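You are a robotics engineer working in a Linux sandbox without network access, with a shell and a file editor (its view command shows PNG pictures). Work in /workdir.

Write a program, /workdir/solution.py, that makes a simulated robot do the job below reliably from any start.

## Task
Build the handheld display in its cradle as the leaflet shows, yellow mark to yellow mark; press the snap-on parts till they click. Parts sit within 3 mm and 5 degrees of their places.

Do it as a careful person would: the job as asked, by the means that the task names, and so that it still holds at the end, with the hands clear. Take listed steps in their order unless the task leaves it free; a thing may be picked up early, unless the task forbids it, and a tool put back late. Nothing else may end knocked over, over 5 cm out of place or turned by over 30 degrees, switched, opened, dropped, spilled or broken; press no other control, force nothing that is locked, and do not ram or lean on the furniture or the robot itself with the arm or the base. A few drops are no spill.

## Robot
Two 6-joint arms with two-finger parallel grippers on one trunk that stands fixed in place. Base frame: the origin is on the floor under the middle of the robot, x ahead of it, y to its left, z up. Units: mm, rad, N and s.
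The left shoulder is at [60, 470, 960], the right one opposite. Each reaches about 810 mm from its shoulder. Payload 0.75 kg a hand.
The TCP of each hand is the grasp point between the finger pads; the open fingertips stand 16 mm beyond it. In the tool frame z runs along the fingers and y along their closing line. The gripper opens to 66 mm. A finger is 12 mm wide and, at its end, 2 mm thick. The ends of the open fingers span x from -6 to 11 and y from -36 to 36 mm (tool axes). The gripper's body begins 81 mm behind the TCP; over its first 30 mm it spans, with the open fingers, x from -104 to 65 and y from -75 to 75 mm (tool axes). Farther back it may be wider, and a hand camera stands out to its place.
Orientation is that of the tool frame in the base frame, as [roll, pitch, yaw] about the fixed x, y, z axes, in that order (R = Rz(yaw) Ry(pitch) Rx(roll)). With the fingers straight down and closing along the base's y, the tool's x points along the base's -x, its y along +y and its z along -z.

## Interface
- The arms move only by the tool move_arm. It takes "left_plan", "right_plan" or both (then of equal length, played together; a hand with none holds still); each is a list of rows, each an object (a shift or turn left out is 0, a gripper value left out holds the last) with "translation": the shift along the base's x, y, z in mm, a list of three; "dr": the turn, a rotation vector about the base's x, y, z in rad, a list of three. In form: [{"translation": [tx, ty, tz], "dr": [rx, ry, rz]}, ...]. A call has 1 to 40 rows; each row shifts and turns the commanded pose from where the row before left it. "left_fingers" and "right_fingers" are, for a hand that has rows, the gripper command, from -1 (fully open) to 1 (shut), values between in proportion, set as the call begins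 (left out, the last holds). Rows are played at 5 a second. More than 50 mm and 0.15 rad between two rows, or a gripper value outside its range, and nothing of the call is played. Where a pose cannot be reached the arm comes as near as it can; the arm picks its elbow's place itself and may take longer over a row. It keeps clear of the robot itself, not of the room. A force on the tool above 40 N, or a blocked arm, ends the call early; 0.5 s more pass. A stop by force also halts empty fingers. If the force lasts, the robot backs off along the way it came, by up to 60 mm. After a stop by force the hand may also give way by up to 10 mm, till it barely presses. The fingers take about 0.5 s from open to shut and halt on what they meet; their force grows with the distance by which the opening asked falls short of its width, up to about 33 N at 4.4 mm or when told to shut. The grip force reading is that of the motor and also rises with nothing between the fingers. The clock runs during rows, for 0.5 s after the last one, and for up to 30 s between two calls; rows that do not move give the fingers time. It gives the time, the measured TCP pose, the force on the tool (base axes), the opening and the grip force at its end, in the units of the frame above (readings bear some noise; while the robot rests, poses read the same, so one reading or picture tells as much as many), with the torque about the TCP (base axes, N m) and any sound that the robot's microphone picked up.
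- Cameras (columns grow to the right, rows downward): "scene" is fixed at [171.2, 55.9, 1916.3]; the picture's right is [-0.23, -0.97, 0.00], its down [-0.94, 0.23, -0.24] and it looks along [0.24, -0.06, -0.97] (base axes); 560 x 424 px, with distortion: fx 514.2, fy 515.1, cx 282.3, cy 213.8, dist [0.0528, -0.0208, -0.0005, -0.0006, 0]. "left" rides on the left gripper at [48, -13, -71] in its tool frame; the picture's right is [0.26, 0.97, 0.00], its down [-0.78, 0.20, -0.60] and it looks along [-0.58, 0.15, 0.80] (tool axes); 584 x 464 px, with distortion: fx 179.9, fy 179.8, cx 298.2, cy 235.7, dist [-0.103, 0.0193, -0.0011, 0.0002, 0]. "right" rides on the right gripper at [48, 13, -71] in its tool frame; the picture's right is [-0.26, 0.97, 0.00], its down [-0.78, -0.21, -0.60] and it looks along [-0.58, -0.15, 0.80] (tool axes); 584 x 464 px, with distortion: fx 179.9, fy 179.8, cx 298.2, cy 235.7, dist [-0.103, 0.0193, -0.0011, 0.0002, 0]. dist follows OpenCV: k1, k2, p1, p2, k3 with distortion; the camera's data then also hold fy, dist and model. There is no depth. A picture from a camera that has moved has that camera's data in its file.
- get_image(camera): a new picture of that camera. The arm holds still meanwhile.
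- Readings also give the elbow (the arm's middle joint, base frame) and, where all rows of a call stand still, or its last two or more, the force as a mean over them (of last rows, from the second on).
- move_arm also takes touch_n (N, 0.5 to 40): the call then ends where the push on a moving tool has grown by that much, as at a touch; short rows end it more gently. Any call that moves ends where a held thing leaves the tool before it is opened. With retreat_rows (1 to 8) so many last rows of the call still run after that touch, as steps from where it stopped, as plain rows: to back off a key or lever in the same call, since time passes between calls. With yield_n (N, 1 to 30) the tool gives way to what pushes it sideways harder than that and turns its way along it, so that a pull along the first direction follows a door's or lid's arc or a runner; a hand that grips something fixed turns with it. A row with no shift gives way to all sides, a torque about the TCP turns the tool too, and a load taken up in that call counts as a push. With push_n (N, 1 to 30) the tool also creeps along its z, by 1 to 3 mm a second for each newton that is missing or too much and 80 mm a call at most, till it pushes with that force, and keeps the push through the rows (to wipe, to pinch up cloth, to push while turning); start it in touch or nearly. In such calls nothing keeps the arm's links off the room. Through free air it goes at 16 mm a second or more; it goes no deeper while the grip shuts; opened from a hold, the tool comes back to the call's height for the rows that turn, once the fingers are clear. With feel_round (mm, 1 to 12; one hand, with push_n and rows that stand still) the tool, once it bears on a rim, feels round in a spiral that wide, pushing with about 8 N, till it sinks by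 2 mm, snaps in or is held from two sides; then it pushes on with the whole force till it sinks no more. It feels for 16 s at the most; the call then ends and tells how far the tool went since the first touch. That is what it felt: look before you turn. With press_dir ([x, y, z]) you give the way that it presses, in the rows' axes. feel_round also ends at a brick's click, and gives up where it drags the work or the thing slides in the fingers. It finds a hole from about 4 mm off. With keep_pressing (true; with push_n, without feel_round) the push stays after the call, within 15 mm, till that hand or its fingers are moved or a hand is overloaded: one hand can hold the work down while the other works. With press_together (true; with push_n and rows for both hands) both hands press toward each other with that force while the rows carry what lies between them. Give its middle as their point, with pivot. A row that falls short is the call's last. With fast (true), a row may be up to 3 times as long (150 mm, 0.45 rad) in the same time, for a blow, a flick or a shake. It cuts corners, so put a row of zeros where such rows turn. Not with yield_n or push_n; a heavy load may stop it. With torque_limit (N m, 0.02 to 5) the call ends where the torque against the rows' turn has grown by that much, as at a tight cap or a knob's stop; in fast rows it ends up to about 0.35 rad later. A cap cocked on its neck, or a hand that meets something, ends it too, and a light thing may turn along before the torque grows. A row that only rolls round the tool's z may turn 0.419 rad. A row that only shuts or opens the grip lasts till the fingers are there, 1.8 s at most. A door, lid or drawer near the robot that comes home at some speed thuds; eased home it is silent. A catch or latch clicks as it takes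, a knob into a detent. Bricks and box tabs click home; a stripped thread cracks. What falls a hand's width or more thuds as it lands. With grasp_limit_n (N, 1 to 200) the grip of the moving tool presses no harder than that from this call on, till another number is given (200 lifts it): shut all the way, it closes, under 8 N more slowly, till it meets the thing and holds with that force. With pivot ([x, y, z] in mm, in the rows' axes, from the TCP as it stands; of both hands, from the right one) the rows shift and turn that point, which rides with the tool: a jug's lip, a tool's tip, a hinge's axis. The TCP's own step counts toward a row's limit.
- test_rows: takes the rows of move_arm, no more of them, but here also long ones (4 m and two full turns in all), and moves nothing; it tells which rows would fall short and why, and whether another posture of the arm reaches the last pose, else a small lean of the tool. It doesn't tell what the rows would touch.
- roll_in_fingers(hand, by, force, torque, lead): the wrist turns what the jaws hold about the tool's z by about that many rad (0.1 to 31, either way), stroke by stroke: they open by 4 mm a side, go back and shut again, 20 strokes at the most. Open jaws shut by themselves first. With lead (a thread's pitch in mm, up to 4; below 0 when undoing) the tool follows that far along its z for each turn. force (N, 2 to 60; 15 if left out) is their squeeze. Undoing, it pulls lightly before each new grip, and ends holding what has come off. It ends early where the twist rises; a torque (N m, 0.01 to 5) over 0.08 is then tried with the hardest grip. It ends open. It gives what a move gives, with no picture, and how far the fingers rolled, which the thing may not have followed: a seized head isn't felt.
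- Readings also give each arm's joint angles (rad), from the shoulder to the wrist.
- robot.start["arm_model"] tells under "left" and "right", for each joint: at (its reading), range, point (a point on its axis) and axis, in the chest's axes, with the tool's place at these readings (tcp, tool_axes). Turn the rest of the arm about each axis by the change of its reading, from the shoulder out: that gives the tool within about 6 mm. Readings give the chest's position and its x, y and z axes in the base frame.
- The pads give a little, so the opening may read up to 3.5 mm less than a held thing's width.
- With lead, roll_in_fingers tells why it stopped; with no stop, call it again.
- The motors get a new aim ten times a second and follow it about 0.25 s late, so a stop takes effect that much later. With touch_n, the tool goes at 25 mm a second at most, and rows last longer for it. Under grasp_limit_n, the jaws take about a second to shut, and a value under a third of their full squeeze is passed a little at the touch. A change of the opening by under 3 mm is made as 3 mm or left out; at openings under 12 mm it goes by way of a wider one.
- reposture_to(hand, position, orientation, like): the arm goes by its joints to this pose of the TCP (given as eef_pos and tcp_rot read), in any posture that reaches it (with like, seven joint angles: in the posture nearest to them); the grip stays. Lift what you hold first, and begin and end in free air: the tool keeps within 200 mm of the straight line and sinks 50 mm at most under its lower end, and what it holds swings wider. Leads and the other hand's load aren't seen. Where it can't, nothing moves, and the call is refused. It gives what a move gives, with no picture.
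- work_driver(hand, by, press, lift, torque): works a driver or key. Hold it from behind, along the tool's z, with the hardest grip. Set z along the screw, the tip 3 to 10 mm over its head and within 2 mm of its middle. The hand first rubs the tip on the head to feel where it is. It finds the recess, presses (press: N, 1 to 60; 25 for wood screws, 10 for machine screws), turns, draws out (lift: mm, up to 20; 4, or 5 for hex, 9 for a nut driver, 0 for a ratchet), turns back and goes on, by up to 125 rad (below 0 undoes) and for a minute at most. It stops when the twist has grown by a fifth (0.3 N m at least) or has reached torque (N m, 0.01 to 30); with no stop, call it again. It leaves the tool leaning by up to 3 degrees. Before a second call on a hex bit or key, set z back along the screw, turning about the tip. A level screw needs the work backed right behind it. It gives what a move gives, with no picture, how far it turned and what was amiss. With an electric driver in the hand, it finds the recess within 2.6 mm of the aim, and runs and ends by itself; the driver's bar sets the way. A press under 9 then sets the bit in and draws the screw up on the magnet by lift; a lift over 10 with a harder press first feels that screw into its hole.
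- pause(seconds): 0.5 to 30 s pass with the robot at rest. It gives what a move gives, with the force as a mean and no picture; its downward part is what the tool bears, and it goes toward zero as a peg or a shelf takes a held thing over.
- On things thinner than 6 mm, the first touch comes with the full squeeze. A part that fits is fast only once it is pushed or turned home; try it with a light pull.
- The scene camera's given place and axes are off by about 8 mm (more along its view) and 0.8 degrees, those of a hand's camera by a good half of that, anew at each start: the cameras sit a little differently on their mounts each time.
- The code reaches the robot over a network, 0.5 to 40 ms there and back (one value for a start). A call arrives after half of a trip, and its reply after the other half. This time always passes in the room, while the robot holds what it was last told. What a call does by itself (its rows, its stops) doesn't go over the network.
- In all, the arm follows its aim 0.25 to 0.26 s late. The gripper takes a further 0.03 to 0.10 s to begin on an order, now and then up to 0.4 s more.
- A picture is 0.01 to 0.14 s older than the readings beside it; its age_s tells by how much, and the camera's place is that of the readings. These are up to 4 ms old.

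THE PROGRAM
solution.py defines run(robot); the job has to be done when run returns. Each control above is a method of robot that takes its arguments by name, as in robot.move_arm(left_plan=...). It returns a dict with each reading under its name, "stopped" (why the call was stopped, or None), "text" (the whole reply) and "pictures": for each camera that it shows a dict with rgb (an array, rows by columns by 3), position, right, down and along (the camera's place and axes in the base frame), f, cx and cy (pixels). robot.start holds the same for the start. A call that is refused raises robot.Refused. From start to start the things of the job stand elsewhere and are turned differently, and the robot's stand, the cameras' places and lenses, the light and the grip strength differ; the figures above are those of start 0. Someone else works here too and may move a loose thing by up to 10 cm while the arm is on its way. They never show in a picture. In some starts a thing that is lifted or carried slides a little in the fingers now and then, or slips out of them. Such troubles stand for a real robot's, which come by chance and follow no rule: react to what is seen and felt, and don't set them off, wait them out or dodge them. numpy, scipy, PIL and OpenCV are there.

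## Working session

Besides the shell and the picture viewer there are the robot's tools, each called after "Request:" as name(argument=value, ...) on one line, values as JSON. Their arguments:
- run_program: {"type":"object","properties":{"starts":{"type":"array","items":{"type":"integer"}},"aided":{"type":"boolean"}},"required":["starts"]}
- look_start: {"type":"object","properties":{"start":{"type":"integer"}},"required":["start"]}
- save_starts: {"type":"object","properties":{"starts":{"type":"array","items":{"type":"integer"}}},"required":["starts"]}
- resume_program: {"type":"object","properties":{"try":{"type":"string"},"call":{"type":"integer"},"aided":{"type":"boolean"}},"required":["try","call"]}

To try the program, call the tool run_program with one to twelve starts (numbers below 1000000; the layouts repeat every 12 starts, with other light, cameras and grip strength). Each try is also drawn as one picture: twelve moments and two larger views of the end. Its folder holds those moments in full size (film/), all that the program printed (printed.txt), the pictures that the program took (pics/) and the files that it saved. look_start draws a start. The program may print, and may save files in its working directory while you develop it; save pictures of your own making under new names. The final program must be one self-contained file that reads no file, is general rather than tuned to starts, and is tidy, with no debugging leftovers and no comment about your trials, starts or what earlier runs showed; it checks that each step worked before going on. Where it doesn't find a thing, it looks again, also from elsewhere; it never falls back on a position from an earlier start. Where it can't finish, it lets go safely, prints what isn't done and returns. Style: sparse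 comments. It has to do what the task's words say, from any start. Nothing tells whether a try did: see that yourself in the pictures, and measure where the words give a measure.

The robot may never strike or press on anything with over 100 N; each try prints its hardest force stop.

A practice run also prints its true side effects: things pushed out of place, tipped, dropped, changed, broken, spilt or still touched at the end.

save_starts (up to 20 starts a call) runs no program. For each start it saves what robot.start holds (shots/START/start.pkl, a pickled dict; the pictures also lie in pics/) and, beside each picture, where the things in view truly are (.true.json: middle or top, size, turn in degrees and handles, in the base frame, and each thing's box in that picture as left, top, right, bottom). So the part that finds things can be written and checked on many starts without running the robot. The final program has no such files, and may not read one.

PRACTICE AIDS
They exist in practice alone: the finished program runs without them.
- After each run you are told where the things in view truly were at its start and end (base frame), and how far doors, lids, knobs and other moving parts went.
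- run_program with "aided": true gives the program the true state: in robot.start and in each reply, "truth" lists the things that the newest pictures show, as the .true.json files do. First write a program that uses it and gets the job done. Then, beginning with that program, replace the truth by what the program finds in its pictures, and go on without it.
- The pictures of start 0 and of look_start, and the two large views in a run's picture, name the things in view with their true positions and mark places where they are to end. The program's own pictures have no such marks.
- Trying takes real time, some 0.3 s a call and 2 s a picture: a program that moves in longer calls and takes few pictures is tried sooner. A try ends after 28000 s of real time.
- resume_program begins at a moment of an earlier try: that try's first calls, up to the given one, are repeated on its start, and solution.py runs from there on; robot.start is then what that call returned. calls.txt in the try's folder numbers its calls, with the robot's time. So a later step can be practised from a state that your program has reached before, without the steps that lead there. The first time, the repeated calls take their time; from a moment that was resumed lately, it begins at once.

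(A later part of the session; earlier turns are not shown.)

```bash
cd /workdir && sed -n 1,400p src/h_job.py
```

```text
# ---------------------------------------------------------------- the job

# base, seat: the part it is put on, and where.  grip: how far behind the part's middle and how high the fingers end.
# mouth, leave, short: heights over the seat where it may first touch, where it is let go, and what it may lack of that.
# spread: the opening on letting go.  tilt: how much lower one corner goes in.
# press: for a snap-on part, the opening of the fingers that press it and the height of the face they press on.
Step = namedtuple("Step", "kind base seat width grip squeeze mouth leave short spread tilt press", defaults=(0, None))
STEPS = [
    Step("shell", "cradle", (0, 0, 10), 57.7, (0, 5), 25, 10.5, 0, 2.5, 66),
    Step("speaker", "shell", (30.2, 0, 3.9), 27.7, (1, 5), 20, 3, 0, 1.8, 35, 3.5),
    Step("battery", "shell", (-20, 0, 3.7), 33.5, (2, 4), 20, 3, 1, 1.3, 39, press=(0, 9.8)),
    *(Step("spacer", "shell", (*post, 3.8), 12, (1, 7.5), 20, 20.2, 7, 8, 20) for post in POSTS),
    Step("board", "shell", (0, 0, 16.8), 46, (0, -2), 20, 7.2, 1, 2.5, 56),
    Step("frame", "board", (-20, 0, 1.6), 46, (22, 6.5), 16, 4.8, 1.4, 2, 58, press=(0, 5.8)),
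    Step("light guide", "frame", (0, 0, 5.8), 40, (1, -0.7), 7, 6.2, 0, 3, 58, 3.5),
    Step("diffuser", "frame", (0, 0, 8.8), 40, (1, -2), 4, 3.2, 0, 2, 58, 3.2),
    Step("screen", "frame", (0, 0, 9.8), 40, (1, -1.5), 6, 2.2, 0, 1.5, 58, 3),
    Step("bezel", "frame", (0, 0, 8), 50.4, (1, 0.5), 12, 4, 1, 2, 60, press=(41, 5)),
    Step("cover", "shell", (0, 0, 13.5), 58, (0, 8), 25, 12, 0.5, 3, 66, press=(44, 22)),
    *(Step(kind, "board", (27, y, 20), 12.8, (1, 5), 20, 4.6, 0.7, 2, 19, press=(0, 12))
      for kind, y in (("red cap", 16), ("yellow cap", 0), ("green cap", -16))),
    Step("knob", "board", (54, 0, 20), 21.5, (1, 7), 20, 8.8, 0.7, 4, 28, press=(0, 16))]

TIP = np.array([-2.3, 0, 16.5])
BODY = [(x, y, z) for y in range(-75, 76, 15) for x, z in ((-106, -79), (-106, -111), (69, -79), (69, -54))]
CARRY = 836
MARKS = ("cradle", "shell", "board", "frame", "cover")
SWEEP = 99
# places of a hand: x, y on its own side, z, heading inwards and lean in degrees
PARK = (380, 520, 930, 90, 0)
SURVEY = [(480, 110, 885, 90, 8), (480, 240, 885, 90, 0), (480, 360, 885, 90, 0), (480, 480, 885, 90, 0)]
FARTHER = [(600, 420, 900, 30, 20), (580, 220, 900, 30, 25), (330, 60, 900, 90, 0), (300, 330, 900, 90, 0)]
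ROUND_CRADLE = [(490, 40, 850, 90, 20), (470, 60, 840, 135, 20), (450, 30, 840, 60, 30), (430, 40, 850, 20, 25),
                (500, 0, 835, 90, 28)]


def station(arm, place):
    x, y, z, heading, lean = place
    return pose((x, arm.sign * y, z), leaning(-arm.sign * heading * DEG, lean * DEG))


def raised(T, height):
    return shifted(T, (0, 0, height))


def bearing(arm, point):
    return np.arctan2(*(point[:2] - arm.points[1, :2])[::-1])


def grip_pose(step, heading, lean, skew=0):
    """The hand's pose in the frame of the part that it grips."""
    back, height = step.grip
    over = flat(0, 0, height - abs(skew) * step.width / 2, heading)
    return over @ pose((-back, 0, 0), rotation((skew, 0, 0)) @ leaning(0, lean)) @ pose(-TIP)


def wide(step):
    return min(step.width + 14, 66)


def spread(thing, sideways, upward, tilt, turn):
    return np.array([sideways, sideways, upward, tilt, tilt, turn if thing.period else 1e-4])


class Job(Scene):
    def __init__(self, robot):
        super().__init__(robot)
        self.built, self.chance = {}, np.random.default_rng(0)

    # ---- finding things

    def calibrate(self, arm):
        """Learns the arm's errors from the cradle as seen from several sides."""
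        seen = 0
        for place in ROUND_CRADLE * 2:
            arm.move(station(arm, place))
            view = arm.look()
            if not seen:
                self.fit_fingers(arm, view)
                view.T = arm.camera()
                mark, T, _ = max(self.candidates(arm, view, "cradle"), key=lambda one: one[0], default=(0, 0, 0))
                say("cradle mark", mark)
                if mark < 0.08:
                    continue
                if "cradle" not in self.built:
                    self.built["cradle"] = self.add("cradle", T)
                    self.loosen(self.built["cradle"], np.array([30, 30, 0, 0, 0, 0.1]))
                cradle, level = self.built["cradle"], [0, 1, 5]
                H = self.belief.rows((cradle.slot, np.eye(6)), (arm.slot, arm.sensitivity(cradle.T, False)))
                self.belief.update(H[level], untwist(inv(cradle.T) @ T)[level], np.diag([5, 5, 0.05]) ** 2)
            seen += self.measure(arm, view, cradle)
            if seen < 3:
                self.belief.loosen(arm.slot, np.r_[0.15 * arm.DOUBT[:20], np.zeros(12)])
            if seen == len(ROUND_CRADLE):
                break
        if seen < 3:
            raise Trouble("the cradle is not to be seen")

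    def survey(self, arm):
        found = []
        for place in SURVEY:
            arm.move(station(arm, place))
            view = arm.look()
            self.fit_fingers(arm, view)
            self.measure(arm, view, self.built["cradle"])
            view.T = arm.camera()
            for kind in sorted({step.kind for step in STEPS}):
                found += [(*one, kind) for one in self.candidates(arm, view, kind)]
        return found

    @staticmethod
    def clearance(point, things):
        return min((norm(np.maximum(np.abs(apply(inv(t.T), point)[:2]) - t.shape.high[:2], 0)) for t in things),
                   default=np.inf)

    def vacant(self, kind, T, things):
        """Whether a part of this kind could lie at `T` without sharing its place with one of `things`."""
        return abs(T[1, 3]) < 620 and self.clearance(T[:3, 3], things) > 0.7 * min(SHAPES[kind].high[:2])

    def assign(self, found):
        """Takes the surest sightings first; no two things share a place."""
        wanted, blueness = [step.kind for step in STEPS], {}
        for mark, T, view, kind in sorted(found, key=lambda one: -one[0]):
            if mark > 0.15 and kind in wanted and self.vacant(kind, T, self.things):
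                wanted.remove(kind)
                thing = self.add(kind, T)
                self.loosen(thing, spread(thing, 3, 0, 0, 0.02))
                self.pedestals += [(shape, T) for shape, _ in thing.ground[1:]]
                say(kind, T[:3, 3], round(yaw_of(T) / DEG), round(mark, 2))
                if kind in ("diffuser", "light guide"):
                    seen, _, on, _ = colours(view, thing.shape, T, view.fingers)
                    blueness[thing] = np.median(tint(seen[on]) @ (-1, 0, 1))
        if len(blueness) == 2:
            for thing, kind in zip(sorted(blueness, key=blueness.get), ("diffuser", "light guide")):
                thing.become(kind)

    def surface(self, points, without=None):
        """The height of whatever is known to lie under each point."""
        eye = np.r_[np.mean(points, 0)[:2], 20000]
        rays = (points - eye) / norm(points - eye)[:, None]
        return eye[2] + cast(self.bodies(without), eye, rays)[0] * rays[:, 2]

    def lookout(self, point, back):
        """An arm and a pose from which its camera sees `point` from above, or from `back` mm behind."""
        for arm, lean in product(sorted(self.arms, key=lambda arm: -arm.sign * point[1]), (30, 15, 0)):
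            heading = bearing(arm, point) - arm.sign * 25 * DEG
            T = flat(*point[:2], max(point[2] + 75, CARRY + 10), heading) @ pose((-back, 0, 0), leaning(0, lean * DEG))
            if arm.solve(T) is not None:
                return [(arm, T)]
        return []

    def strays(self, arm, view, step, thing, kind):
        """Sightings of a thing that may lie on anything: marks, poses, and what else is under it."""
        shape, eye, scenery, tried = SHAPES[kind], view.T[:3, 3], self.bodies(thing), []
        large, rim = shape.high[0] > 20, [(*point, 0) for point in rect(*1.2 * shape.high[:2])]
        work = self.built[[name for name in MARKS if name in self.built][-1]].shape.solids[0]
        for foot, colour in ((BENCH_Z, BENCH), (BENCH_Z + 5.5, FOAM), (BENCH_Z + 8.5, WHITE), (self.seat(step)[2, 3], work.colour)):
            for T in sightings(view, shape, foot, floor(colour), WAITING[kind][2], 3 if large else 5):
                sight = apply(T, (0, 0, shape.face)) - eye
                for _ in range(2):
                    under = self.surface(apply(T, rim), thing)
                    ground = floor(FOAM) if colour is FOAM and under.max() < foot else []
                    rest = foot if ground else under.mean() if large else np.sort(under)[1]
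                    T = shifted(T, sight * (rest - T[2, 3]) / sight[2])
                if all(norm(gap(T, U) * LEVER ** 0.5) > 2 for U in tried):
                    tried.append(T)
                    askew = 0.12 if large else 0.03
                    for mark, U in self.assess(arm, view, kind, T, (3, askew, askew), ground, scenery):
                        yield mark, U if large else flat(*U[:2, 3], T[2, 3], yaw_of(U)), ground

    def explains(self, view, thing, kind, T, ground):
        """How much of the picture's mismatch is left if the thing is taken to lie at `T`."""
        others = [*self.bodies(thing), *view.fingers, *((s, T @ U) for s, U in ground)]
        there, gone = mismatch(view, apply(T, SHAPES[kind].corners), [[(SHAPES[kind], T), *others], others])
        return there / gone

    def sight(self, arm, goal, step, thing):
        """The surest sighting of the thing from `goal`, on whatever and whichever way up it lies."""
        self.make_way(arm)
        self.travel(arm, goal)
        arm.set_opening(66)
        return self.recognise(arm, arm.look(), step, thing)

    def recognise(self, arm, view, step, thing):
        twins = [t for t in self.things if t is not thing and t.kind == step.kind]
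        ground = WAITING[step.kind][1]
        found = [(mark, T, step.kind, ground) for mark, T, _ in self.candidates(arm, view, step.kind)
                 if self.surface(T[None, :3, 3], thing)[0] < T[2, 3] + 6]
        for kind in sorted({step.kind, "tipped " + step.kind, "flipped " + step.kind} & SHAPES.keys()):
            found += [(mark, T, kind, ground) for mark, T, ground in self.strays(arm, view, step, thing, kind)]
        found = [(mark, T, kind, ground, view) for mark, T, kind, ground in found
                 if mark > 0.15 and self.vacant(kind, T, twins) and self.explains(view, thing, kind, T, ground) < 0.95]
        say("  sight", [(round(float(m), 2), T[:3, 3].round().tolist(), k) for m, T, k, *_ in sorted(found, key=lambda f: -f[0])[:3]])
        return max(found, key=lambda one: one[0], default=(0, None, None, None, None))

    def tell_apart(self, view, thing, kinds):
        """Settles which of `kinds` the thing is, and which way round, by its colours."""
        ways = list(product(kinds, [thing.T, thing.T @ flat(0, 0, 0, np.pi)][:1 + bool(thing.period)]))
        misses = mismatch(view, apply(thing.T, thing.shape.corners),
                          [[(SHAPES[kind], T), *self.bodies(thing), *view.fingers] for kind, T in ways], inside=True)
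        say("  tell apart", [(k, round(yaw_of(T) / DEG)) for k, T in ways], misses)
        kind, thing.T = ways[(misses * [1.03 if kind in FLIPPED else 1 for kind, _ in ways]).argmin()]
        thing.become(kind)

    def find(self, step, thing):
        """Looks for a thing that is not where it was: first near by, then all over the bench."""
        last = np.r_[thing.pose()[:2, 3], BENCH_Z]
        self.reset(thing, flat(*last[:2], 0), np.zeros(6))
        arms = sorted(self.arms, key=lambda arm: -arm.sign * last[1])
        spots = [*self.lookout(last, 45), *self.lookout(last, -45),
                 *((arm, station(arm, place)) for arm in arms for place in SURVEY + FARTHER)]
        for arm, goal in [spot for spot in spots if spot[0].solve(spot[1]) is not None][:SWEEP]:
            mark, T, *_ = self.sight(arm, goal, step, thing)
            for arm, goal in self.lookout(T[:3, 3], 25) if mark > 0.18 else ():
                mark, T, kind, ground, view = self.sight(arm, goal, step, thing)
                if mark > 0.27:
                    thing.become(kind)
                    self.reset(thing, T, spread(thing, 2, 0.4, 0.003, 1 / thing.shape.high[0]))
                    if "flipped " + step.kind in FLIPPED and kind not in TIPPED:
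                        self.tell_apart(view, thing, (step.kind, "flipped " + step.kind))
                    thing.ground = ground
                    if len(ground) < 2:
                        self.loosen(thing, spread(thing, 1, 3, 0.08 * (thing.shape.high[0] > 20), 0))
                    self.inspect(arm, thing)
                    return
        raise Lost("the %s is nowhere to be seen" % step.kind)

    # ---- planning

    def headroom(self, hand, opening, without):
        """The least height of the fingers and the gripper's body over what lies under or close beside them."""
        pts = np.vstack([BODY, *(f.pts[f.pts[:, 2] > -25] + (0, side * opening / 2, 0) for side, f in zip(SIDES, FINGERS))])
        pts = (apply(hand, pts)[:, None] + np.array([(*p, 0) for p in rect(3, 3)])).reshape(-1, 3)
        return (pts[:, 2] - self.surface(pts, without)).min()

    def cramp(self, hand, opening, thing):
        """A cost for the hand's nearness to other things; fingertips may brush the bench."""
        hand = raised(hand, max(0, BENCH_Z + 3 - apply(hand, TIP)[2]))
        return 2 * np.clip(3 - self.headroom(hand, opening, thing), 0, 6)

    def ease(self, arm, hand, opening, thing):
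        """What it costs to work with the hand at this pose, and the roll of the wrist; None if it is out of reach."""
        inwards = -arm.sign * wrap(np.arctan2(hand[0, 1], -hand[1, 1]) - bearing(arm, hand[:3, 3])) / DEG
        q = arm.solve(hand, 5) if -100 < inwards < 120 else None
        if q is not None and arm.solve(raised(hand, 60), 5) is not None:
            return abs(inwards - 30) / 40 + 0.7 * (inwards < 8) + self.cramp(hand, opening, thing), q[5]

    def plan(self, step, thing):
        """The arm, the lean, the skew, and the headings in the part's frame for taking it and for setting it down."""
        def ways(T, opening):
            tried = {heading: self.ease(arm, T @ grip_pose(step, heading, lean, skew), opening, thing)
                     for heading in np.arange(0, 360, 180 if thing.period else 15) * DEG}
            return {heading: way for heading, way in tried.items() if way}

        options = []
        # At a lean of 30 degrees the camera looks straight down on the fingertips. A skew reaches a little farther.
        slants = [(abs(lean - 31) / 4 + abs(skew), lean * DEG, skew * DEG)
                  for lean in range(9, 43, 3) for skew in (0, -3, 3, -6, 6, -9, 9)[:7 if thing.period else 1]]
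        for (cost, lean, skew), arm in product(sorted(slants), self.arms):
            if any(option[0] < cost + 1 for option in options) or arm.sign * thing.T[1, 3] < -150:
                continue
            takes = ways(thing.T, wide(step))
            puts = ways(self.entry(arm, step)[0], step.spread) if takes else {}
            options += [(takes[a][0] + puts[b][0] + cost + 0.3 * abs(takes[a][1] - puts[b][1]), arm, lean, skew, a, b)
                        for a, b in product(takes, puts) if a == b or thing.period <= np.pi]
        return min(options, key=lambda option: option[0])[1:] if options else None

    def seat(self, step):
        return self.built[step.base].T @ pose(step.seat)

    def entry(self, arm, step):
        """The pose in which the part is set down, its lowest point, and the way in which it then slides.

        Some parts have too little room to go in flat. They go in with the far corner low and slide away from the
        shoulder, as the arm does anyhow when it bears down, till that corner meets the pocket's.
        """
        seat, size = raised(self.seat(step), step.leave), SHAPES[step.kind].high
        way = np.array([np.cos(bearing(arm, seat[:3, 3])), np.sin(bearing(arm, seat[:3, 3])), 0])
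        if not step.tilt:
            return seat, np.zeros(3), way
        x, y = np.sign(way @ seat[:3, :2]) if WAITING[step.kind][2] else way @ seat[:3, :2]
        turn = rotation(np.array([-y / size[1], x / size[0], 0]) * step.tilt / 2)
        corner = size * (x, y, 0)
        return seat @ pose(corner - (1.8 * x, 1.8 * y, 0), turn) @ pose(-corner), corner, way

    def free_spot(self, thing):
        """A place on the bench before the cradle, as far as may be from other things."""
        spots = [apply(self.built["cradle"].T, (x, -120, 0)) for x in (0, -30, 30)]
        others = [t for t in self.things if t is not thing]
        return max(spots, key=lambda spot: min(self.clearance(spot, others), 40))

    # ---- moving and looking

    def travel(self, arm, goal):
        """Up, across, and down on to `goal`."""
        start = arm.hand()
        far = norm(gap(start, goal)[:2]) > 25
        level = max(CARRY if far else 0, goal[2, 3] + 10)
        if start[2, 3] < level - 4:
            self.rise(arm, level)
        if far:
            over = raised(goal, level - goal[2, 3])
            arm.move(over if arm.solve(over) is not None else goal)
        arm.move(goal, pace=8)

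    @staticmethod
    def rise(arm, level=CARRY):
        lack = level - arm.hand()[2, 3]
        goals = (raised(arm.hand(), lack) @ twist(np.r_[0, 0, 0, 0, turn * DEG, 0]) for turn in (0, 8, -8, 20, -20, 40, -40))
        if lack > 4:
            arm.move(next((goal for goal in goals if arm.solve(goal) is not None), arm.hand()), pace=10)

    def make_way(self, arm):
        for other in self.arms:
            if other is not arm and abs(other.hand()[1, 3]) < 500:
                self.park(other)

    def park(self, arm):
        self.rise(arm)
        arm.move(station(arm, PARK))

    def inspect(self, arm, thing=None, least=0.4, loose=True):
        """Takes a picture, and measures in it the work in the cradle and the thing. Returns whether that was seen."""
        view = arm.look()
        marks = [self.built[kind] for kind in MARKS if kind in self.built]
        near = norm(gap(arm.hand(), marks[0].T)[:2]) < 150
        for mark in marks if near else ():
            if mark is not thing:
                self.measure(arm, view, mark, self.slack(mark), 0.35)
        return thing is not None and self.measure(arm, view, thing, loose * self.slack(thing), least)

    @staticmethod
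    def slack(thing):
        if thing.holder:
            return np.array([2.5, 0.1, 2.5, 0.02, 0.08, 0.02 * bool(thing.period)])
        return spread(thing, 1, 0.1, 0, 0.02) * (0 if thing.kind == "cradle" else 0.5 if thing.parent else 4)

    def jostle(self):
        """Whatever lies loose in the cradle may have slid within its guides."""
        for kind, play in (("shell", 0.4), ("board", 0.25), ("frame", 0.05)):
            if kind in self.built:
                self.loosen(self.built[kind], play * np.array([1, 0.8, 0, 0, 0, 0.5 / self.built[kind].shape.high[0]]))

    @staticmethod
    def lower(arm, point, target, mouth=0, leeway=1.0):
        """Comes down in short steps till `point` of the hand is at `target`; lines up before it passes `mouth`.

        Returns the height that is left if something is in the way, and infinity if it could not line up.
        """
        free, waits, owed, wanted = [arm.force[2]], 0, 0, np.inf
        for _ in range(40):
            miss = apply(arm.hand(), point) - target
            height, pressing = miss[2], arm.force[2] - np.clip(np.median(free), 2, 5)
            owed = 0.8 * owed + max(height - wanted, -owed)
            say("   nudge", miss, "F", arm.force)
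            if height < 0.4 or pressing > 3.5 or owed > 6.5 and pressing > 1:
                break
            drop, over = min(height, 2.8), height - mouth
            if over > 0.3:
                free.append(arm.force[2])
                drop = min(drop, max(0.45 * over, 1.3))
            if 0.3 < over < 2.5 and norm(miss[:2]) > leeway:
                waits += 1
                if waits <= 3:
                    drop = max(0.3, over / 3)
                elif norm(miss[:2]) > 2 * leeway and mouth:
                    return np.inf
            wanted = height - drop
            arm.nudge(point, target + (0, 0, wanted))
        return height

    # ---- handling

    @staticmethod
    def holds(arm, step):
        return -4 < arm.opening - step.width < 2.5

    def check_hold(self, arm, step):
        if not self.holds(arm, step):
            raise Lost("the %s is not in the fingers" % step.kind)

    def take(self, arm, step, thing, heading, lean, skew=0):
        grip = grip_pose(step, heading, lean, skew)
        clear = max(thing.shape.face - step.grip[1], 0) + abs(skew) * step.width
        self.make_way(arm)
        above = raised(thing.T @ grip, clear + 35)
        behind = shifted(above, -40 * np.r_[above[:2, 0] / norm(above[:2, 0]), 0])
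        self.travel(arm, behind if not thing.parent and arm.solve(behind) is not None else above)
        arm.set_opening(wide(step))
        if not (self.inspect(arm, thing) or thing.parent):
            raise Lost("the %s is not where it was" % step.kind)
        if not thing.parent:
            arm.move(raised(thing.T @ grip, clear + 25), pace=12)
        arm.move(raised(thing.T @ grip, clear + 10), pace=8)
        # From straight above, the knob is hardly darker than its holder.
        if not (self.inspect(arm, thing) or thing.parent or step.kind == "knob"):
            raise Lost("the %s is not where it was" % step.kind)
        if self.lower(arm, TIP, apply(thing.T @ grip, TIP)) > max(clear - 1.5, 4):
            raise Lost("the fingers do not get down beside the %s" % step.kind)
        arm.set_opening(0, rows=10, grasp_limit_n=step.squeeze)
```

```bash
cd /workdir && sed -n 400,700p src/h_job.py; cat devjob.py
```

```text
        arm.set_opening(0, rows=10, grasp_limit_n=step.squeeze)
        say("  gripped", arm.opening, arm.reply[arm.side + "_grip_force"], arm.force)
        self.check_hold(arm, step)
        T = inv(arm.hand()) @ thing.T @ flat(0, 0, 0, gap(thing.T @ grip, arm.hand())[5])
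        T[1, 3] = 0
        doubt = spread(thing, 0.7, 0.5, 0.015, 0.015) * [1, 0.2, 1, 1, 1, 1] * (3 if thing.parent else 1)
        doubt[3] += abs(skew) / 2
        if thing.ground and thing.home is None and not thing.tries:
            thing.home = (thing.T, thing.ground)
        thing.ground, thing.held_as = [], step
        self.reset(thing, T, doubt, holder=arm)
        self.rise(arm)
        self.check_hold(arm, step)

    def resting_places(self, arm, step, thing, rolls):
        """Batches of ways to lay the held thing down, the most wanted first: its holder, then the bare bench.

        Each way is a cost, the hand's pose and what lies under the thing.
        """
        level, upright = thing.T[:3, :3].T, thing.kind == step.kind
        if upright and thing.home:
            turns = np.arange(0, 360, 180 if thing.period == np.pi else 360 if thing.period else 15) * DEG
            yield [(0, thing.home[0] @ flat(0, 0, 0, turn) @ inv(thing.T), thing.home[1]) for turn in turns]
        for roll in rolls:
            ways = []
            for turn in np.arange(24) * 15 * DEG:
                T = pose((0, 0, 0), rotation((0, 0, yaw_of(self.seat(step)) + turn)) @ rotation(-roll * level[:, 1]) @ level)
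                lowest = np.vstack([apply(T @ thing.T, thing.shape.corners), apply(T, FINGERS[0].pts)])[:, 2].min()
                askew = abs(wrap(turn, thing.period if upright else np.pi)) if thing.period or roll else 0
                ways.append((3 * askew, shifted(T, self.free_spot(thing) - (*(T @ thing.T)[:2, 3], lowest)), []))
            yield ways

    def put_down(self, arm, step, thing, rolls=(0,)):
        """Lays the held thing down where it is easy to take again, rolled by the first of `rolls` that can be done."""
        for ways in self.resting_places(arm, step, thing, rolls):
            ways = [(cost + norm(gap(hand, arm.hand())[3:]), hand, ground) for cost, hand, ground in ways
                    if arm.solve(hand) is not None and arm.solve(raised(hand, 90)) is not None
                    and self.headroom(raised(hand, 2), wide(step), thing) > 0]
            if ways:
                break
        else:
            raise Trouble("there is no place to put the %s" % step.kind)
        _, hand, ground = min(ways, key=lambda way: way[0])
        say("  put down", hand[:3, 3], hand[:3, 2])
        if len(rolls) > 1:
            self.rise(arm, CARRY + 40)
            arm.move(raised(hand, 90))
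        self.travel(arm, raised(hand, 16))
        if self.lower(arm, TIP, apply(hand, TIP) + (0, 0, 0.7)) > 0.4:
            arm.shift((0, 0, 3))
        arm.set_opening(wide(step), rows=5)
        self.reset(thing, thing.pose(), spread(thing, 2, 1, 0.02, 0.03))
        thing.ground = ground
        self.rise(arm)

    def slide(self, arm, step, held):
        """Pushes the low corner of a part, `held` in the hand, into the pocket's. Returns its height if it got there."""
        seat, (_, corner, way) = self.seat(step), self.entry(arm, step)
        for _ in range(6):
            T = inv(seat) @ arm.hand() @ held
            lack = ((corner - apply(T, corner)) * np.sign(corner))[:2].max() + 0.5
            say("   slide", apply(T, corner) - corner, "F", arm.force)
            if lack < 0.3 or arm.force[2] > 9:
                break
            arm.shift(way * min(lack + 0.5, 2))
        T = inv(seat) @ arm.hand() @ held
        return apply(T, corner)[2] if norm(T[:2, 3]) < 3.5 else np.inf

    def put(self, arm, step, thing, turn):
        """Brings the held part down on to its seat and lets go; where it meets an edge, it goes up and tries again."""
        def goal(height):
            return raised(self.entry(arm, step)[0] @ flat(0, 0, 0, turn) @ inv(thing.T), height)

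        def report(word):
            say("  " + word, untwist(inv(self.seat(step) @ flat(0, 0, 0, turn)) @ thing.pose()) * [1, 1, 1, 1e3, 1e3, 1e3])

        for attempt in range(7):
            self.belief.loosen(thing.slot, 0.3 * self.slack(thing) * (attempt > 0))
            # Only against the bare bench does a slide in the fingers show for sure.
            self.travel(arm, pose((*self.free_spot(thing)[:2], max(CARRY, goal(25)[2, 3])), goal(0)[:3, :3]))
            self.check_hold(arm, step)
            self.inspect(arm, thing)
            for height in (30, 11):
                self.travel(arm, goal(step.mouth + height))
                self.check_hold(arm, step)
                self.inspect(arm, thing, 0.6, loose=False)
            report("hover")
            T, corner, _ = self.entry(arm, step)
            beyond = 1.5 if step.tilt else 0
            aside = 0.7 * np.array([np.cos(2.4 * attempt), np.sin(2.4 * attempt), 0]) * (attempt > 1)
            point = apply(thing.T @ flat(0, 0, 0, -turn), corner)
            left = self.lower(arm, point, apply(T, corner) + aside - (0, 0, beyond), step.mouth - step.leave + beyond,
                              0.9 if step.tilt else 0.6)
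            if step.tilt and left - beyond < step.short + 1:
                left = self.slide(arm, step, thing.T @ flat(0, 0, 0, -turn))
            self.jostle()
            report("down")
            if left < step.short or arm.clicked:
                break
            self.rise(arm, arm.hand()[2, 3] + 30)
        else:
            raise Trouble("the %s does not go in" % step.kind)
        self.check_hold(arm, step)
        arm.set_opening(step.spread, rows=5)

    def settle(self, step, thing, loose):
        """From now on the thing is taken to lie in its seat."""
        self.jostle()
        self.reset(thing, self.seat(step), spread(thing, 0.8, 1.2, 0.004, 0.02) * (1 if loose else 0.4), self.built[step.base])

    def overlook(self, arm, step, thing):
        """Looks straight down on a part in its seat, with the fingers out of the way. Returns how far off it lies."""
        self.rise(arm)
        arm.set_opening(66)
        over = shifted(arm.hand(), (thing.T[:3, 3] - arm.camera()[:3, 3]) * [1, 1, 0])
        if arm.solve(over) is not None:
            arm.move(over)
        seen = self.inspect(arm, thing, 0.33)
        off = untwist(inv(self.seat(step)) @ thing.T)
        say("  left", seen, off * [1, 1, 1, 1e3, 1e3, 1e3])
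        return np.abs(off[:2]).max() + abs(off[5]) * thing.shape.high[0] * bool(thing.period) if seen else np.inf

    def touch(self, arm, spot, opening, heading, lean):
        """Rests the fingertips on the origin of the frame `spot`."""
        hand = spot @ flat(0, 0, 0, heading) @ pose((0, 0, 0), leaning(0, lean)) @ pose(-TIP)
        for _ in range(3):
            self.rise(arm, hand[2, 3] + 28)
            if abs(arm.opening - opening) > 3:
                arm.set_opening(opening, rows=6, grasp_limit_n=20)
            self.travel(arm, raised(hand, 16))
            if self.lower(arm, TIP, apply(hand, TIP) - (0, 0, 6), 7, 0.9) < np.inf:
                say("  touch", apply(inv(spot) @ arm.hand(), TIP))
                return
        raise Trouble("the fingers cannot be lined up")

    def lies_flat(self, arm, step, thing, heading, lean):
        """Feels the part's height at two opposite corners, and wipes one that is left on the rim into the pocket."""
        _, corner, way = self.entry(arm, step)
        for side in SIDES:
            spot = self.seat(step) @ pose(0.55 * side * corner + (0, 0, thing.shape.face))
            for _ in range(3):
                self.touch(arm, spot, 0, heading, lean)
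                arm.bear(3)
                height = apply(inv(spot) @ arm.hand(), TIP)[2]
                say("  height", side, height, arm.force)
                if height < 1.1:
                    break
                arm.bear(3, np.tile(-side * 1.5 * way, (8, 1)))
                say("  rubbed", apply(inv(spot) @ arm.hand(), TIP), arm.force)
            else:
                return False
        return True

    def bring(self, step, thing, plan):
        arm, lean, skew, taking, putting = plan
        say(step.kind, arm.side, np.array([lean, skew, taking, putting]) / DEG)
        if thing.period <= np.pi:
            turn = taking - putting * bool(thing.period)
            thing.T, taking = thing.T @ flat(0, 0, 0, turn), taking - turn
        self.take(arm, step, thing, taking, lean, skew)
        arm.clicked = False
        self.put(arm, step, thing, putting - taking)

    def finish(self, step, thing, plan):
        """Sees to it that a part which lies in its seat is home, and checks that."""
        arm, lean, _, _, heading = plan
        self.settle(step, thing, not arm.clicked)
        if step.tilt:
            sits = self.lies_flat(arm, step, thing, heading, lean)
            self.settle(step, thing, not sits)
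            self.overlook(arm, step, thing)
        elif step.press:
            for _ in range(2):
                if not arm.clicked:
                    self.overlook(arm, step, thing)
                    self.touch(arm, thing.T @ pose((0, 0, step.press[1])), step.press[0], heading, lean)
                    arm.press(TIP)
                    self.settle(step, thing, not arm.clicked)
            sits = arm.clicked
            if self.overlook(arm, step, thing) == np.inf and not sits:
                raise Lost("the %s is not in its place" % step.kind)
        else:
            off = self.overlook(arm, step, thing)
            if off == np.inf:
                raise Lost("the %s is not in its place" % step.kind)
            sits = off < 2.2
        if not sits:
            raise Trouble("the %s does not sit right" % step.kind)
        self.built[step.kind] = thing

    # ---- parts that have strayed

    def look_at_ends(self, thing):
        """Tells the foot of a tipped part from its top. Returns whether a camera could get a view of either."""
        for side, arm, lean in product(SIDES, self.arms, (10, 25)):
            heading = yaw_of(thing.T) + np.pi * (side > 0)
            goal = flat(*thing.T[:2, 3], thing.T[2, 3] + 70, heading) @ pose((-140, 0, 0), leaning(0, lean * DEG))
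            if arm.solve(raised(goal, 40)) is not None and arm.solve(goal) is not None and self.headroom(goal, 66, thing) > 12:
                self.make_way(arm)
                self.travel(arm, goal)
                arm.set_opening(66)
                view = arm.look()
                if self.measure(arm, view, thing, self.slack(thing)):
                    view.T = arm.camera()
                    self.tell_apart(view, thing, [thing.kind])
                    return True
        return False

    def retrieve(self, step, thing):
        """Takes a part by any grip and lays it down in the open, rolled towards upright if the grip allows."""
        if thing.kind in FLIPPED or thing.kind == "tipped spacer":
            rolling = (0, 180) if thing.period else range(0, 360, 15)
        else:
            rolling = (180,) if thing.kind in TIPPED and self.look_at_ends(thing) else ()
        size, ways = thing.shape.high, []
        height = step.grip[1] if thing.kind == step.kind else max(thing.shape.face / 2 - 3.5, 0.5)
        for heading in range(0, 360, 90 if thing.period else 15):
            length, width = size[:2] if heading % 180 == 0 or not thing.period else size[1::-1]
            for back in (3, 0.45 * length, -0.45 * length)[:3 if length > 20 else 1] if width < 30 else ():
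                held = step._replace(width=2 * width, grip=(back, height))
                for arm, lean in product(self.arms, (12, 24, 32, 38)):
                    way = self.ease(arm, thing.T @ grip_pose(held, heading * DEG, lean * DEG), wide(held), thing)
                    if way:
                        useful = heading in rolling and lean > 20
                        cost = way[0] + abs(lean - (38 if useful else 31)) / 6 + abs(back) / 20 + 4 * (not useful)
                        ways.append((cost + self.chance.uniform(0, thing.tries), arm, held, heading * DEG, lean * DEG, useful))
        if not ways:
            raise Trouble("no grip on the %s is within reach" % thing.kind)
        cost, arm, held, heading, lean, useful = min(ways, key=lambda way: way[0])
        say("retrieve", thing.kind, arm.side, round(cost, 1), held.grip, heading / DEG, lean / DEG, useful)
        if not thing.period:
            thing.T, heading = thing.T @ flat(0, 0, 0, heading), 0
        self.take(arm, held, thing, heading, lean)
        most = 124 if thing.kind in FLIPPED else 88
        self.put_down(arm, held, thing, np.r_[most:55:-4, 0] * DEG if useful else (0,))

    def recover(self, thing):
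        """Lays down what is still held and draws the hands back."""
        arm = thing.holder
        if arm and self.holds(arm, thing.held_as):
            self.put_down(arm, thing.held_as, thing)
        for arm in self.arms:
            if arm.opening > 2 and arm.reply[arm.side + "_grip_force"] > 2:
                arm.set_opening(arm.opening + 10, rows=5)
            self.rise(arm)

    def attempt(self, step, thing, lost):
        """One go at fitting a part. Returns False if the part could only be laid ready."""
        if lost:
            self.find(step, thing)
        plan = self.plan(step, thing) if thing.kind == step.kind else None
        if plan:
            arm, lean, skew, heading, _ = plan
            off = untwist(inv(self.seat(step)) @ thing.T)
            askew = abs(wrap(off[5], thing.period)) * thing.shape.high[0] if thing.period else 0
            if lost and norm(off[:2]) + askew < 2 and abs(off[2]) < 4:
                self.make_way(arm)
                self.travel(arm, raised(self.seat(step) @ grip_pose(step, plan[4], lean), 60))
                arm.clicked = False
            elif not lost or self.cramp(thing.T @ grip_pose(step, heading, lean, skew), wide(step), thing) < 7:
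                self.bring(step, thing, plan)
            else:
                plan = None
        self.finish(step, thing, plan) if plan else self.retrieve(step, thing)
        return bool(plan)

    def install(self, step):
        thing = next((t for t in self.things if t.kind == step.kind and not t.parent), None)
        lost = thing is None
        thing = thing or self.add(step.kind, flat(*self.seat(step)[:2, 3], 0))
        for _ in range(12):
            try:
                if self.attempt(step, thing, lost):
                    return
                lost = True
            except Trouble as trouble:
                print(trouble)
                say("TROUBLE", trouble)
                lost, thing.tries = isinstance(trouble, Lost) or thing.T[2, 3] == 0, thing.tries + 1
                if thing.tries > 7:
                    break
                try:
                    self.recover(thing)
                except Trouble:
                    lost = True
        raise Trouble("the %s could not be fitted" % step.kind)

    def prepare(self):
        found = []
        for arm in self.arms:
            arm.take_control(arm.solve(station(arm, PARK)))
        for arm in self.arms:
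            self.fit_fingers(arm, arm.look())
            self.calibrate(arm)
            found += self.survey(arm)
            arm.move(station(arm, PARK))
        self.assign(found)
import pickle as _pk, os as _os, time as _tm
np.set_printoptions(precision=1,suppress=True,linewidth=200)
class Log:
    def __init__(s,robot,n=0):
        s.r=robot; s.start=robot.start; s.Refused=robot.Refused; s.f=open('log.pkl','wb'); s.n=n; s.tag=''
        s.put('start',{},robot.start)
    def put(s,name,k,r):
        s.last=r
        _pk.dump((s.n,name,s.tag,k,r),s.f); s.f.flush(); s.n+=1
    def __getattr__(s,name):
        def call(**k):
            r=getattr(s.r,name)(**k); s.put(name,k,r)
            t=r.get('text','')
            for key in ('sound','Sound','hear','click'):
                if key in t: say('   TEXT',[l for l in t.split('\n') if key in l][:2]);break
            return r
        return call
ALLENDS=False;LOG=None;_F=None;_V=None
def say(*a):
    global _F
    if _F is None: _F=open('say.txt','w')
    print(LOG.n-1 if LOG else '',*a,file=_F,flush=True)
def _ids():
    d={id(v):('g',k) for k,v in globals().items() if isinstance(v,type) and v.__module__==Job.__module__}
    d.update({id(v):('s',k) for k,v in SHAPES.items()});d[id(LOG)]=('r',0)
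    d.update({id(v[1]):('w',k) for k,v in WAITING.items() if v[1]})
    return d
def save(job,name):
    ids=_ids()
    class P(_pk.Pickler):
        def persistent_id(s,o): return ('t',STEPS.index(o)) if isinstance(o,Step) else ('n',0) if isinstance(o,(Fit,View)) else ids.get(id(o))
    with open('cp_%s.pkl'%name,'wb') as f:
        _pk.dump(LOG.n-1,f);P(f).dump(job)
    say('CHECKPOINT',name)
def restore(path):
    class U(_pk.Unpickler):
        def persistent_load(s,p): return {'t':STEPS.__getitem__,'g':lambda k:globals()[k],'s':SHAPES.get,'r':lambda k:LOG,'w':lambda k:WAITING[k][1],'n':lambda k:None}[p[0]](p[1])
    with open(path,'rb') as f:
        n=_pk.load(f);job=U(f).load()
    if LOG: LOG.n=n+1
    return job
_measure=Scene.measure
def _m(self,arm,view,thing,*a,**k):
    global _V
    thing.surprise=0;T0=thing.pose();t=_tm.time()
    ok=_measure(self,arm,view,thing,*a,**k);f=thing.fit
    say('     see',thing.kind,'OK' if ok else 'NO','%.2f n%d s%.0f'%(f.score,f.count,thing.surprise),untwist(inv(T0)@f.frame)*[1,1,1,1e3,1e3,1e3])
    if _V is None: _V=open('fits.pkl','wb')
    if f.count>=5: _pk.dump((LOG.n-1,arm.side,thing.kind,ok,f.edges.uv+f.edges.normal*0,f.agree,view.T,f.frame,arm.hand(),arm.opening,[(t.kind,t.pose()) for t in self.things]),_V);_V.flush()
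    return ok
Scene.measure=_m
def run(robot):
    global LOG
    LOG=robot=Log(robot)
    if 'arm_model' in robot.start and not RESUME:
        job=Job(robot);job.prepare();first=0
    else:
        job=restore(RESUME);first=int(RESUME.split('_')[-1][:-4].strip('p'))
    main(job,first)
def truth(*word):
    return [(t['name'][-9:],t['centre'],t.get('yaw'),t.get('tilt')) for t in LOG.last.get('truth',[]) if any(w in t['name'] for w in word)]
def main(job,first):
    for k in range(first,LAST):
        save(job,k);job.install(STEPS[k])
    save(job,LAST)
    for arm in job.arms: job.park(arm)
```

```bash
cd /workdir && sed -n 1,90p lib.py; cat ov.py; cat replay.py | head -60; ls runs | tail -30; cat exp16.py
```

```text
import numpy as np, cv2, json, pickle
from scipy.spatial.transform import Rotation as Rot
def loadcam(p):
    d=json.load(open(p.replace('.png','.json')))
    d['rgb']=cv2.imread(p)[:,:,::-1].copy()
    return d
def KD(c):
    return np.array([[c['f'],0,c['cx']],[0,c['fy'],c['cy']],[0,0,1.]]),np.array(c['dist'],float)
def camR(c):
    return np.array([c['right'],c['down'],c['along']],float).T
def ray(c,uv):
    K,D=KD(c)
    p=cv2.undistortPointsIter(np.array(uv,float).reshape(-1,1,2),K,D,None,None,(cv2.TERM_CRITERIA_COUNT,50,0)).reshape(-1,2)
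    return np.c_[p,np.ones(len(p))]@camR(c).T
def onz(c,uv,z):
    r=ray(c,uv);o=np.array(c['position'])
    return o+r*((z-o[2])/r[:,2])[:,None]
def proj(c,P):
    K,D=KD(c)
    q=(np.array(P,float).reshape(-1,3)-np.array(c['position']))@camR(c)
    return cv2.projectPoints(q,np.zeros(3),np.zeros(3),K,D)[0].reshape(-1,2)
import glob
def rundir(n):
    return sorted(glob.glob('/workdir/runs/%03d_*'%n))[0] if isinstance(n,int) else n
def loadlog(n):
    out=[]
    with open(rundir(n)+'/log.pkl','rb') as f:
        while True:
            try: out.append(pickle.load(f))
            except Exception: break
    return out
def Rm(rpy): return Rot.from_euler('xyz',rpy).as_matrix()
def sheet(ims,cols,path,scale=1):
    ims=[cv2.resize(i,None,fx=scale,fy=scale,interpolation=cv2.INTER_CUBIC) if scale!=1 else i for i in ims]
    h=max(i.shape[0] for i in ims);w=max(i.shape[1] for i in ims)
    rows=(len(ims)+cols-1)//cols
    o=np.zeros((rows*h,cols*w,3),np.uint8)
    for k,i in enumerate(ims): o[k//cols*h:k//cols*h+i.shape[0],k%cols*w:k%cols*w+i.shape[1]]=i
    cv2.imwrite(path,o[:,:,::-1])
def plot(panels,path,W=1500,H=170):
    cols=[(0,0,200),(200,0,0),(0,140,0),(0,140,200),(160,0,160),(90,90,90)]
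    out=[]
    for P in panels:
        im=np.full((H,W,3),255,np.uint8)
        P=[np.array(s,float) for s in P]; P=[np.c_[np.arange(len(s)),s] if s.ndim==1 else s for s in P]
        A=np.vstack(P);lo=np.nanmin(A,0);hi=np.nanmax(A,0)+1e-9
        f=lambda s:np.c_[50+(s[:,0]-lo[0])/(hi[0]-lo[0])*(W-60),H-8-(s[:,1]-lo[1])/(hi[1]-lo[1])*(H-16)]
        st=10**np.floor(np.log10((hi[1]-lo[1])/2.0));st*= 1 if (hi[1]-lo[1])/st<8 else 2 if (hi[1]-lo[1])/st<14 else 5
        for v in np.arange(np.ceil(lo[1]/st)*st,hi[1],st):
            y=int(f(np.array([[0,v]]))[0,1]);cv2.line(im,(50,y),(W,y),(220,220,220));cv2.putText(im,'%g'%round(v,4),(2,y+4),0,0.4,(0,0,0))
        for s,c in zip(P,cols):
            q=f(s).astype(np.int32);cv2.polylines(im,[q],False,c,1,cv2.LINE_AA)
            for x in q: cv2.circle(im,tuple(map(int,x)),1,c,-1)
        im[-1]=0;out.append(im)
    cv2.imwrite(path,np.vstack(out))
def pics(n):
    out=[];last=None
    for i,name,tag,a,r in loadlog(n):
        if 'left_eef_pos' in r: last=r
        if name=='get_image':
            h=a['camera'];p=dict(r['pictures'][h]);p.update(n=i,tag=tag,hand=h,read=last);out.append(p)
    return out
def crop(im,x0,y0,x1,y1,s=3,gamma=1.0,grid=20):
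    c=im[y0:y1,x0:x1]
    c=(255*(c/255.)**gamma).astype(np.uint8)
    c=cv2.resize(c,None,fx=s,fy=s,interpolation=cv2.INTER_CUBIC)
    if grid:
        for x in range(-(-x0//grid)*grid,x1,grid):
            X=int((x-x0+.5)*s);cv2.line(c,(X,0),(X,6),(255,255,0));cv2.putText(c,str(x),(X-10,17),0,.35,(255,255,0))
        for y in range(-(-y0//grid)*grid,y1,grid):
            Y=int((y-y0+.5)*s);cv2.line(c,(0,Y),(6,Y),(255,255,0));cv2.putText(c,str(y),(8,Y+4),0,.35,(255,255,0))
    return c
# ov.py rundir n1 n2 ... : overlays of fits
import sys
from replay import *
def fits(d):
    F=[]
    with open(d+'/fits.pkl','rb') as f:
        while True:
            try: F.append(pickle.load(f))
            except Exception: break
    return F
if __name__=='__main__':
    d=glob.glob('runs/'+sys.argv[1]+'*')[0];F=fits(d);P={p['n']:p for p in pics(d)}
    a=sys.argv[2:];s=2;box=(110,80,470,350);dots=True;cols=2
    if a[0]=='z': s=4;box=(210,180,390,320);a=a[1:]
    if a[0]=='m': s=3;box=(180,150,420,330);a=a[1:]
    if a[0]=='f': s=1.3;box=(0,0,584,400);a=a[1:]
    if a[0]=='n': dots=False;a=a[1:]
    ims=[]
    for n in map(int,a):
        im=cv2.resize((255*(P[n]['rgb'][box[1]:box[3],box[0]:box[2]]/255.)**.85).astype(np.uint8),None,fx=s,fy=s,interpolation=cv2.INTER_CUBIC)
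        for e in F:
            if e[0]==n and dots:
                for u,g in zip(e[4],e[5]): cv2.circle(im,tuple((((u-box[:2]+.5)*s-.5)*8).astype(int).tolist()),6,(0,255,0) if g>.5 else (255,0,255),-1,cv2.LINE_AA,3)
        cv2.putText(im,str(n),(5,20),0,.7,(255,255,0),2);ims.append(im)
    sheet(ims,2,'tmp/a.png')
from devtools import *
import time
class Fake:
    def __init__(s,d):
        s.L=loadlog(d);s.start=s.L[0][4];s.P=pics(d)
    def get_image(s,camera): return {'pictures':{camera:s.cur}}
    def goto(s,arm,p): s.cur=p;arm.read(p['read']);return arm.look()
027_start120
027_start121
027_start122
027_start123
027_start124
027_start125
027_start126
027_start127
028_start108
028_start109
028_start110
028_start111
029_start128
029_start129
029_start130
029_start131
029_start132
029_start133
029_start134
029_start135
030_start132
030_start133
030_start134
030_start135
031_start128
031_start129
032_start128
032_start129
033_start128
033_start129
class Done(Exception): pass
KEY={'knob':'wheel','red cap':'red key','yellow cap':'yellow key','green cap':'green key'}
def tr(kind): return [t for t in truth(KEY.get(kind,kind))]
def main(job,first):
    odd=int([t for t in job.things if t.kind=='shell'][0].T[0,3]>380)
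    for s in STEPS:
        if s.kind in('shell','board','frame'):
            t=copy(job.built['cradle']);t.T=job.seat(s);job.built[s.kind]=t
    class B(dict):
        def __contains__(s,k): return k=='cradle'
    job.built=B(job.built)
    for kind in (('speaker','red cap','screen','bezel','diffuser'),('battery','knob','green cap','spacer','board'))[odd]:
        step=[s for s in STEPS if s.kind==kind][0];state={'n':0}
        def put(arm,step,thing,turn):
            state['n']+=1
            if state['n']>1:
                job.put_down(arm,step,thing)
                if not thing.home:
                    pass
                raise Done
            spot=job.free_spot(thing);out=bearing(arm,spot)
            job.rise(arm,CARRY+40)
            if kind in('diffuser','board'): arm.move(pose((*spot[:2],790),leaning(out-arm.sign*.5,.5)))
            else:
                arm.move(pose((*spot[:2],880),leaning(out-arm.sign*.5+np.pi,-95*DEG)));arm.move(raised(arm.hand(),-50))
            arm.set_opening(66,rows=6);say('DROPPED',kind,tr(kind));job.rise(arm,880);arm.move(station(arm,SURVEY[0]))
            thing.holder=None;thing.T=flat(*spot)
            raise Lost('harness')
        job.put=put
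        try: job.install(step)
        except Done: say('RESULT ok',kind,tr(kind))
        except Trouble as e: say('RESULT FAIL',kind,tr(kind))
        th=[t for t in job.things if t.kind.endswith(kind)][0]
        if not th.home and th.kind==kind:
            try:
                arm,lean,skew,a,b=job.plan(step,th);job.take(arm,step,th,a,lean,skew)
                h=shifted(job.built['cradle'].T,(0,(-20 if kind=='speaker' else 0),9))@inv(th.T)
                h=pose(h[:3,3]*0+(500,-10,775),arm.hand()[:3,:3]);job.travel(arm,h);job.lower(arm,TIP,apply(h,TIP)-(0,0,10));arm.set_opening(wide(step));job.reset(th,th.pose(),spread(th,2,1,.02,.03));job.rise(arm)
            except Exception as e: say('aside',e)
    for arm in job.arms: job.park(arm)
```

```bash
cd /workdir; cat show.py; cat pv.py; cat edit.py; cat t41.py
```

```text
# show.py run [from to] [filter-out regex]: say.txt merged with truth of selected things
import sys,re
from lib import *
d=glob.glob('/workdir/runs/'+sys.argv[1]+'*')[0]
lo,hi=(int(sys.argv[2]),int(sys.argv[3])) if len(sys.argv)>3 else (0,99999)
skip=sys.argv[4] if len(sys.argv)>4 else 'see (cradle|shell)'
names=sys.argv[5].split(',') if len(sys.argv)>5 else []
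T={e[0]:e[4].get('truth',[]) for e in loadlog(d)} if names else {}
last=None
for l in open(d+'/say.txt'):
    m=re.match(r'\d+',l)
    if not m: print(l.rstrip());continue
    n=int(m.group())
    if lo<=n<=hi and not re.search(skip,l):
        t=' | '.join('%s %s y%d t%d'%(t['name'].split()[-1][:5],' '.join('%d'%c for c in t['centre']),t.get('yaw',0),t.get('tilt',0)) for t in T.get(n,[]) if any(k in t['name'] for k in names))
        print(re.sub(r'\[ ','[',re.sub(' +',' ',l.rstrip())),('  >> '+t) if t!=last and t else '');last=t
# pv.py RUN:n RUN:n ... : raw pictures (nearest picture at or after n)
import sys
from ov import *
import json
ims=[];C={}
box=(90,40,500,380);s=1.2;a=sys.argv[1:]
if a[0]=='z': box=(190,130,410,310);s=2.2;a=a[1:]
for x in a:
    r,n=x.split(':');d=glob.glob('runs/'+r+'*')[0]
    if d not in C: C[d]=pics(d)
    p=[p for p in C[d] if p['n']>=int(n)][0]
    im=cv2.resize(p['rgb'][box[1]:box[3],box[0]:box[2]],None,fx=s,fy=s,interpolation=cv2.INTER_CUBIC)
    cv2.putText(im,'%s:%d'%(r[-3:],p['n']),(5,20),0,.7,(255,255,0),2);ims.append(im)
sheet(ims,3,'tmp/a.png')
def sub(f,*pairs):
    import glob
    f=glob.glob('/workdir/src/%s_*.py'%f)[0] if len(f)==1 else f
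    s=open(f).read()
    for a,b in pairs:
        assert s.count(a)>=1,(f,a)
        s=s.replace(a,b)
    open(f,'w').write(s)
def cut(f,a,b,new):
    import glob
    f=glob.glob('/workdir/src/%s_*.py'%f)[0] if len(f)==1 else f
    s=open(f).read();i=s.index(a);j=s.index(b,i) if b else len(s)
    open(f,'w').write(s[:i]+new+s[j:])
# list of slips in all runs
from lib import *
import re,os
for d in sorted(glob.glob('runs/0[12]*')):
    if not os.path.exists(d+'/say.txt'): continue
    s=open(d+'/say.txt').read()
    ev=[(int(m.group(1)),m.group(2)) for m in re.finditer(r'^(\d+) +(STOP.*left the tool.*|TROUBLE the .* is not in the fingers)',s,re.M)]
    if not ev: continue
    L=loadlog(d)
    for n,t in ev[:2]:
        kind=re.findall(r'^(\d+) ([a-z ]+) (left|right) \[',s,re.M);kind=[k for k in kind if int(k[0])<=n][-1]
        key={'knob':'wheel','red cap':'red key','yellow cap':'yellow key','green cap':'green key'}.get(kind[1],kind[1])
        r=L[n][4];p=r[kind[2]+'_eef_pos']
        tr=[]
        for e in L[n:n+25]:
            c=[(x['centre'],x.get('tilt')) for x in e[4].get('truth',[]) if key in x['name']]
            if c: tr=c if key!='spacer' else [x for x in c if x[0][2]<750 or x[1]]
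        print(d[5:],n,kind[1],t[:14],np.round(p),tr)
```

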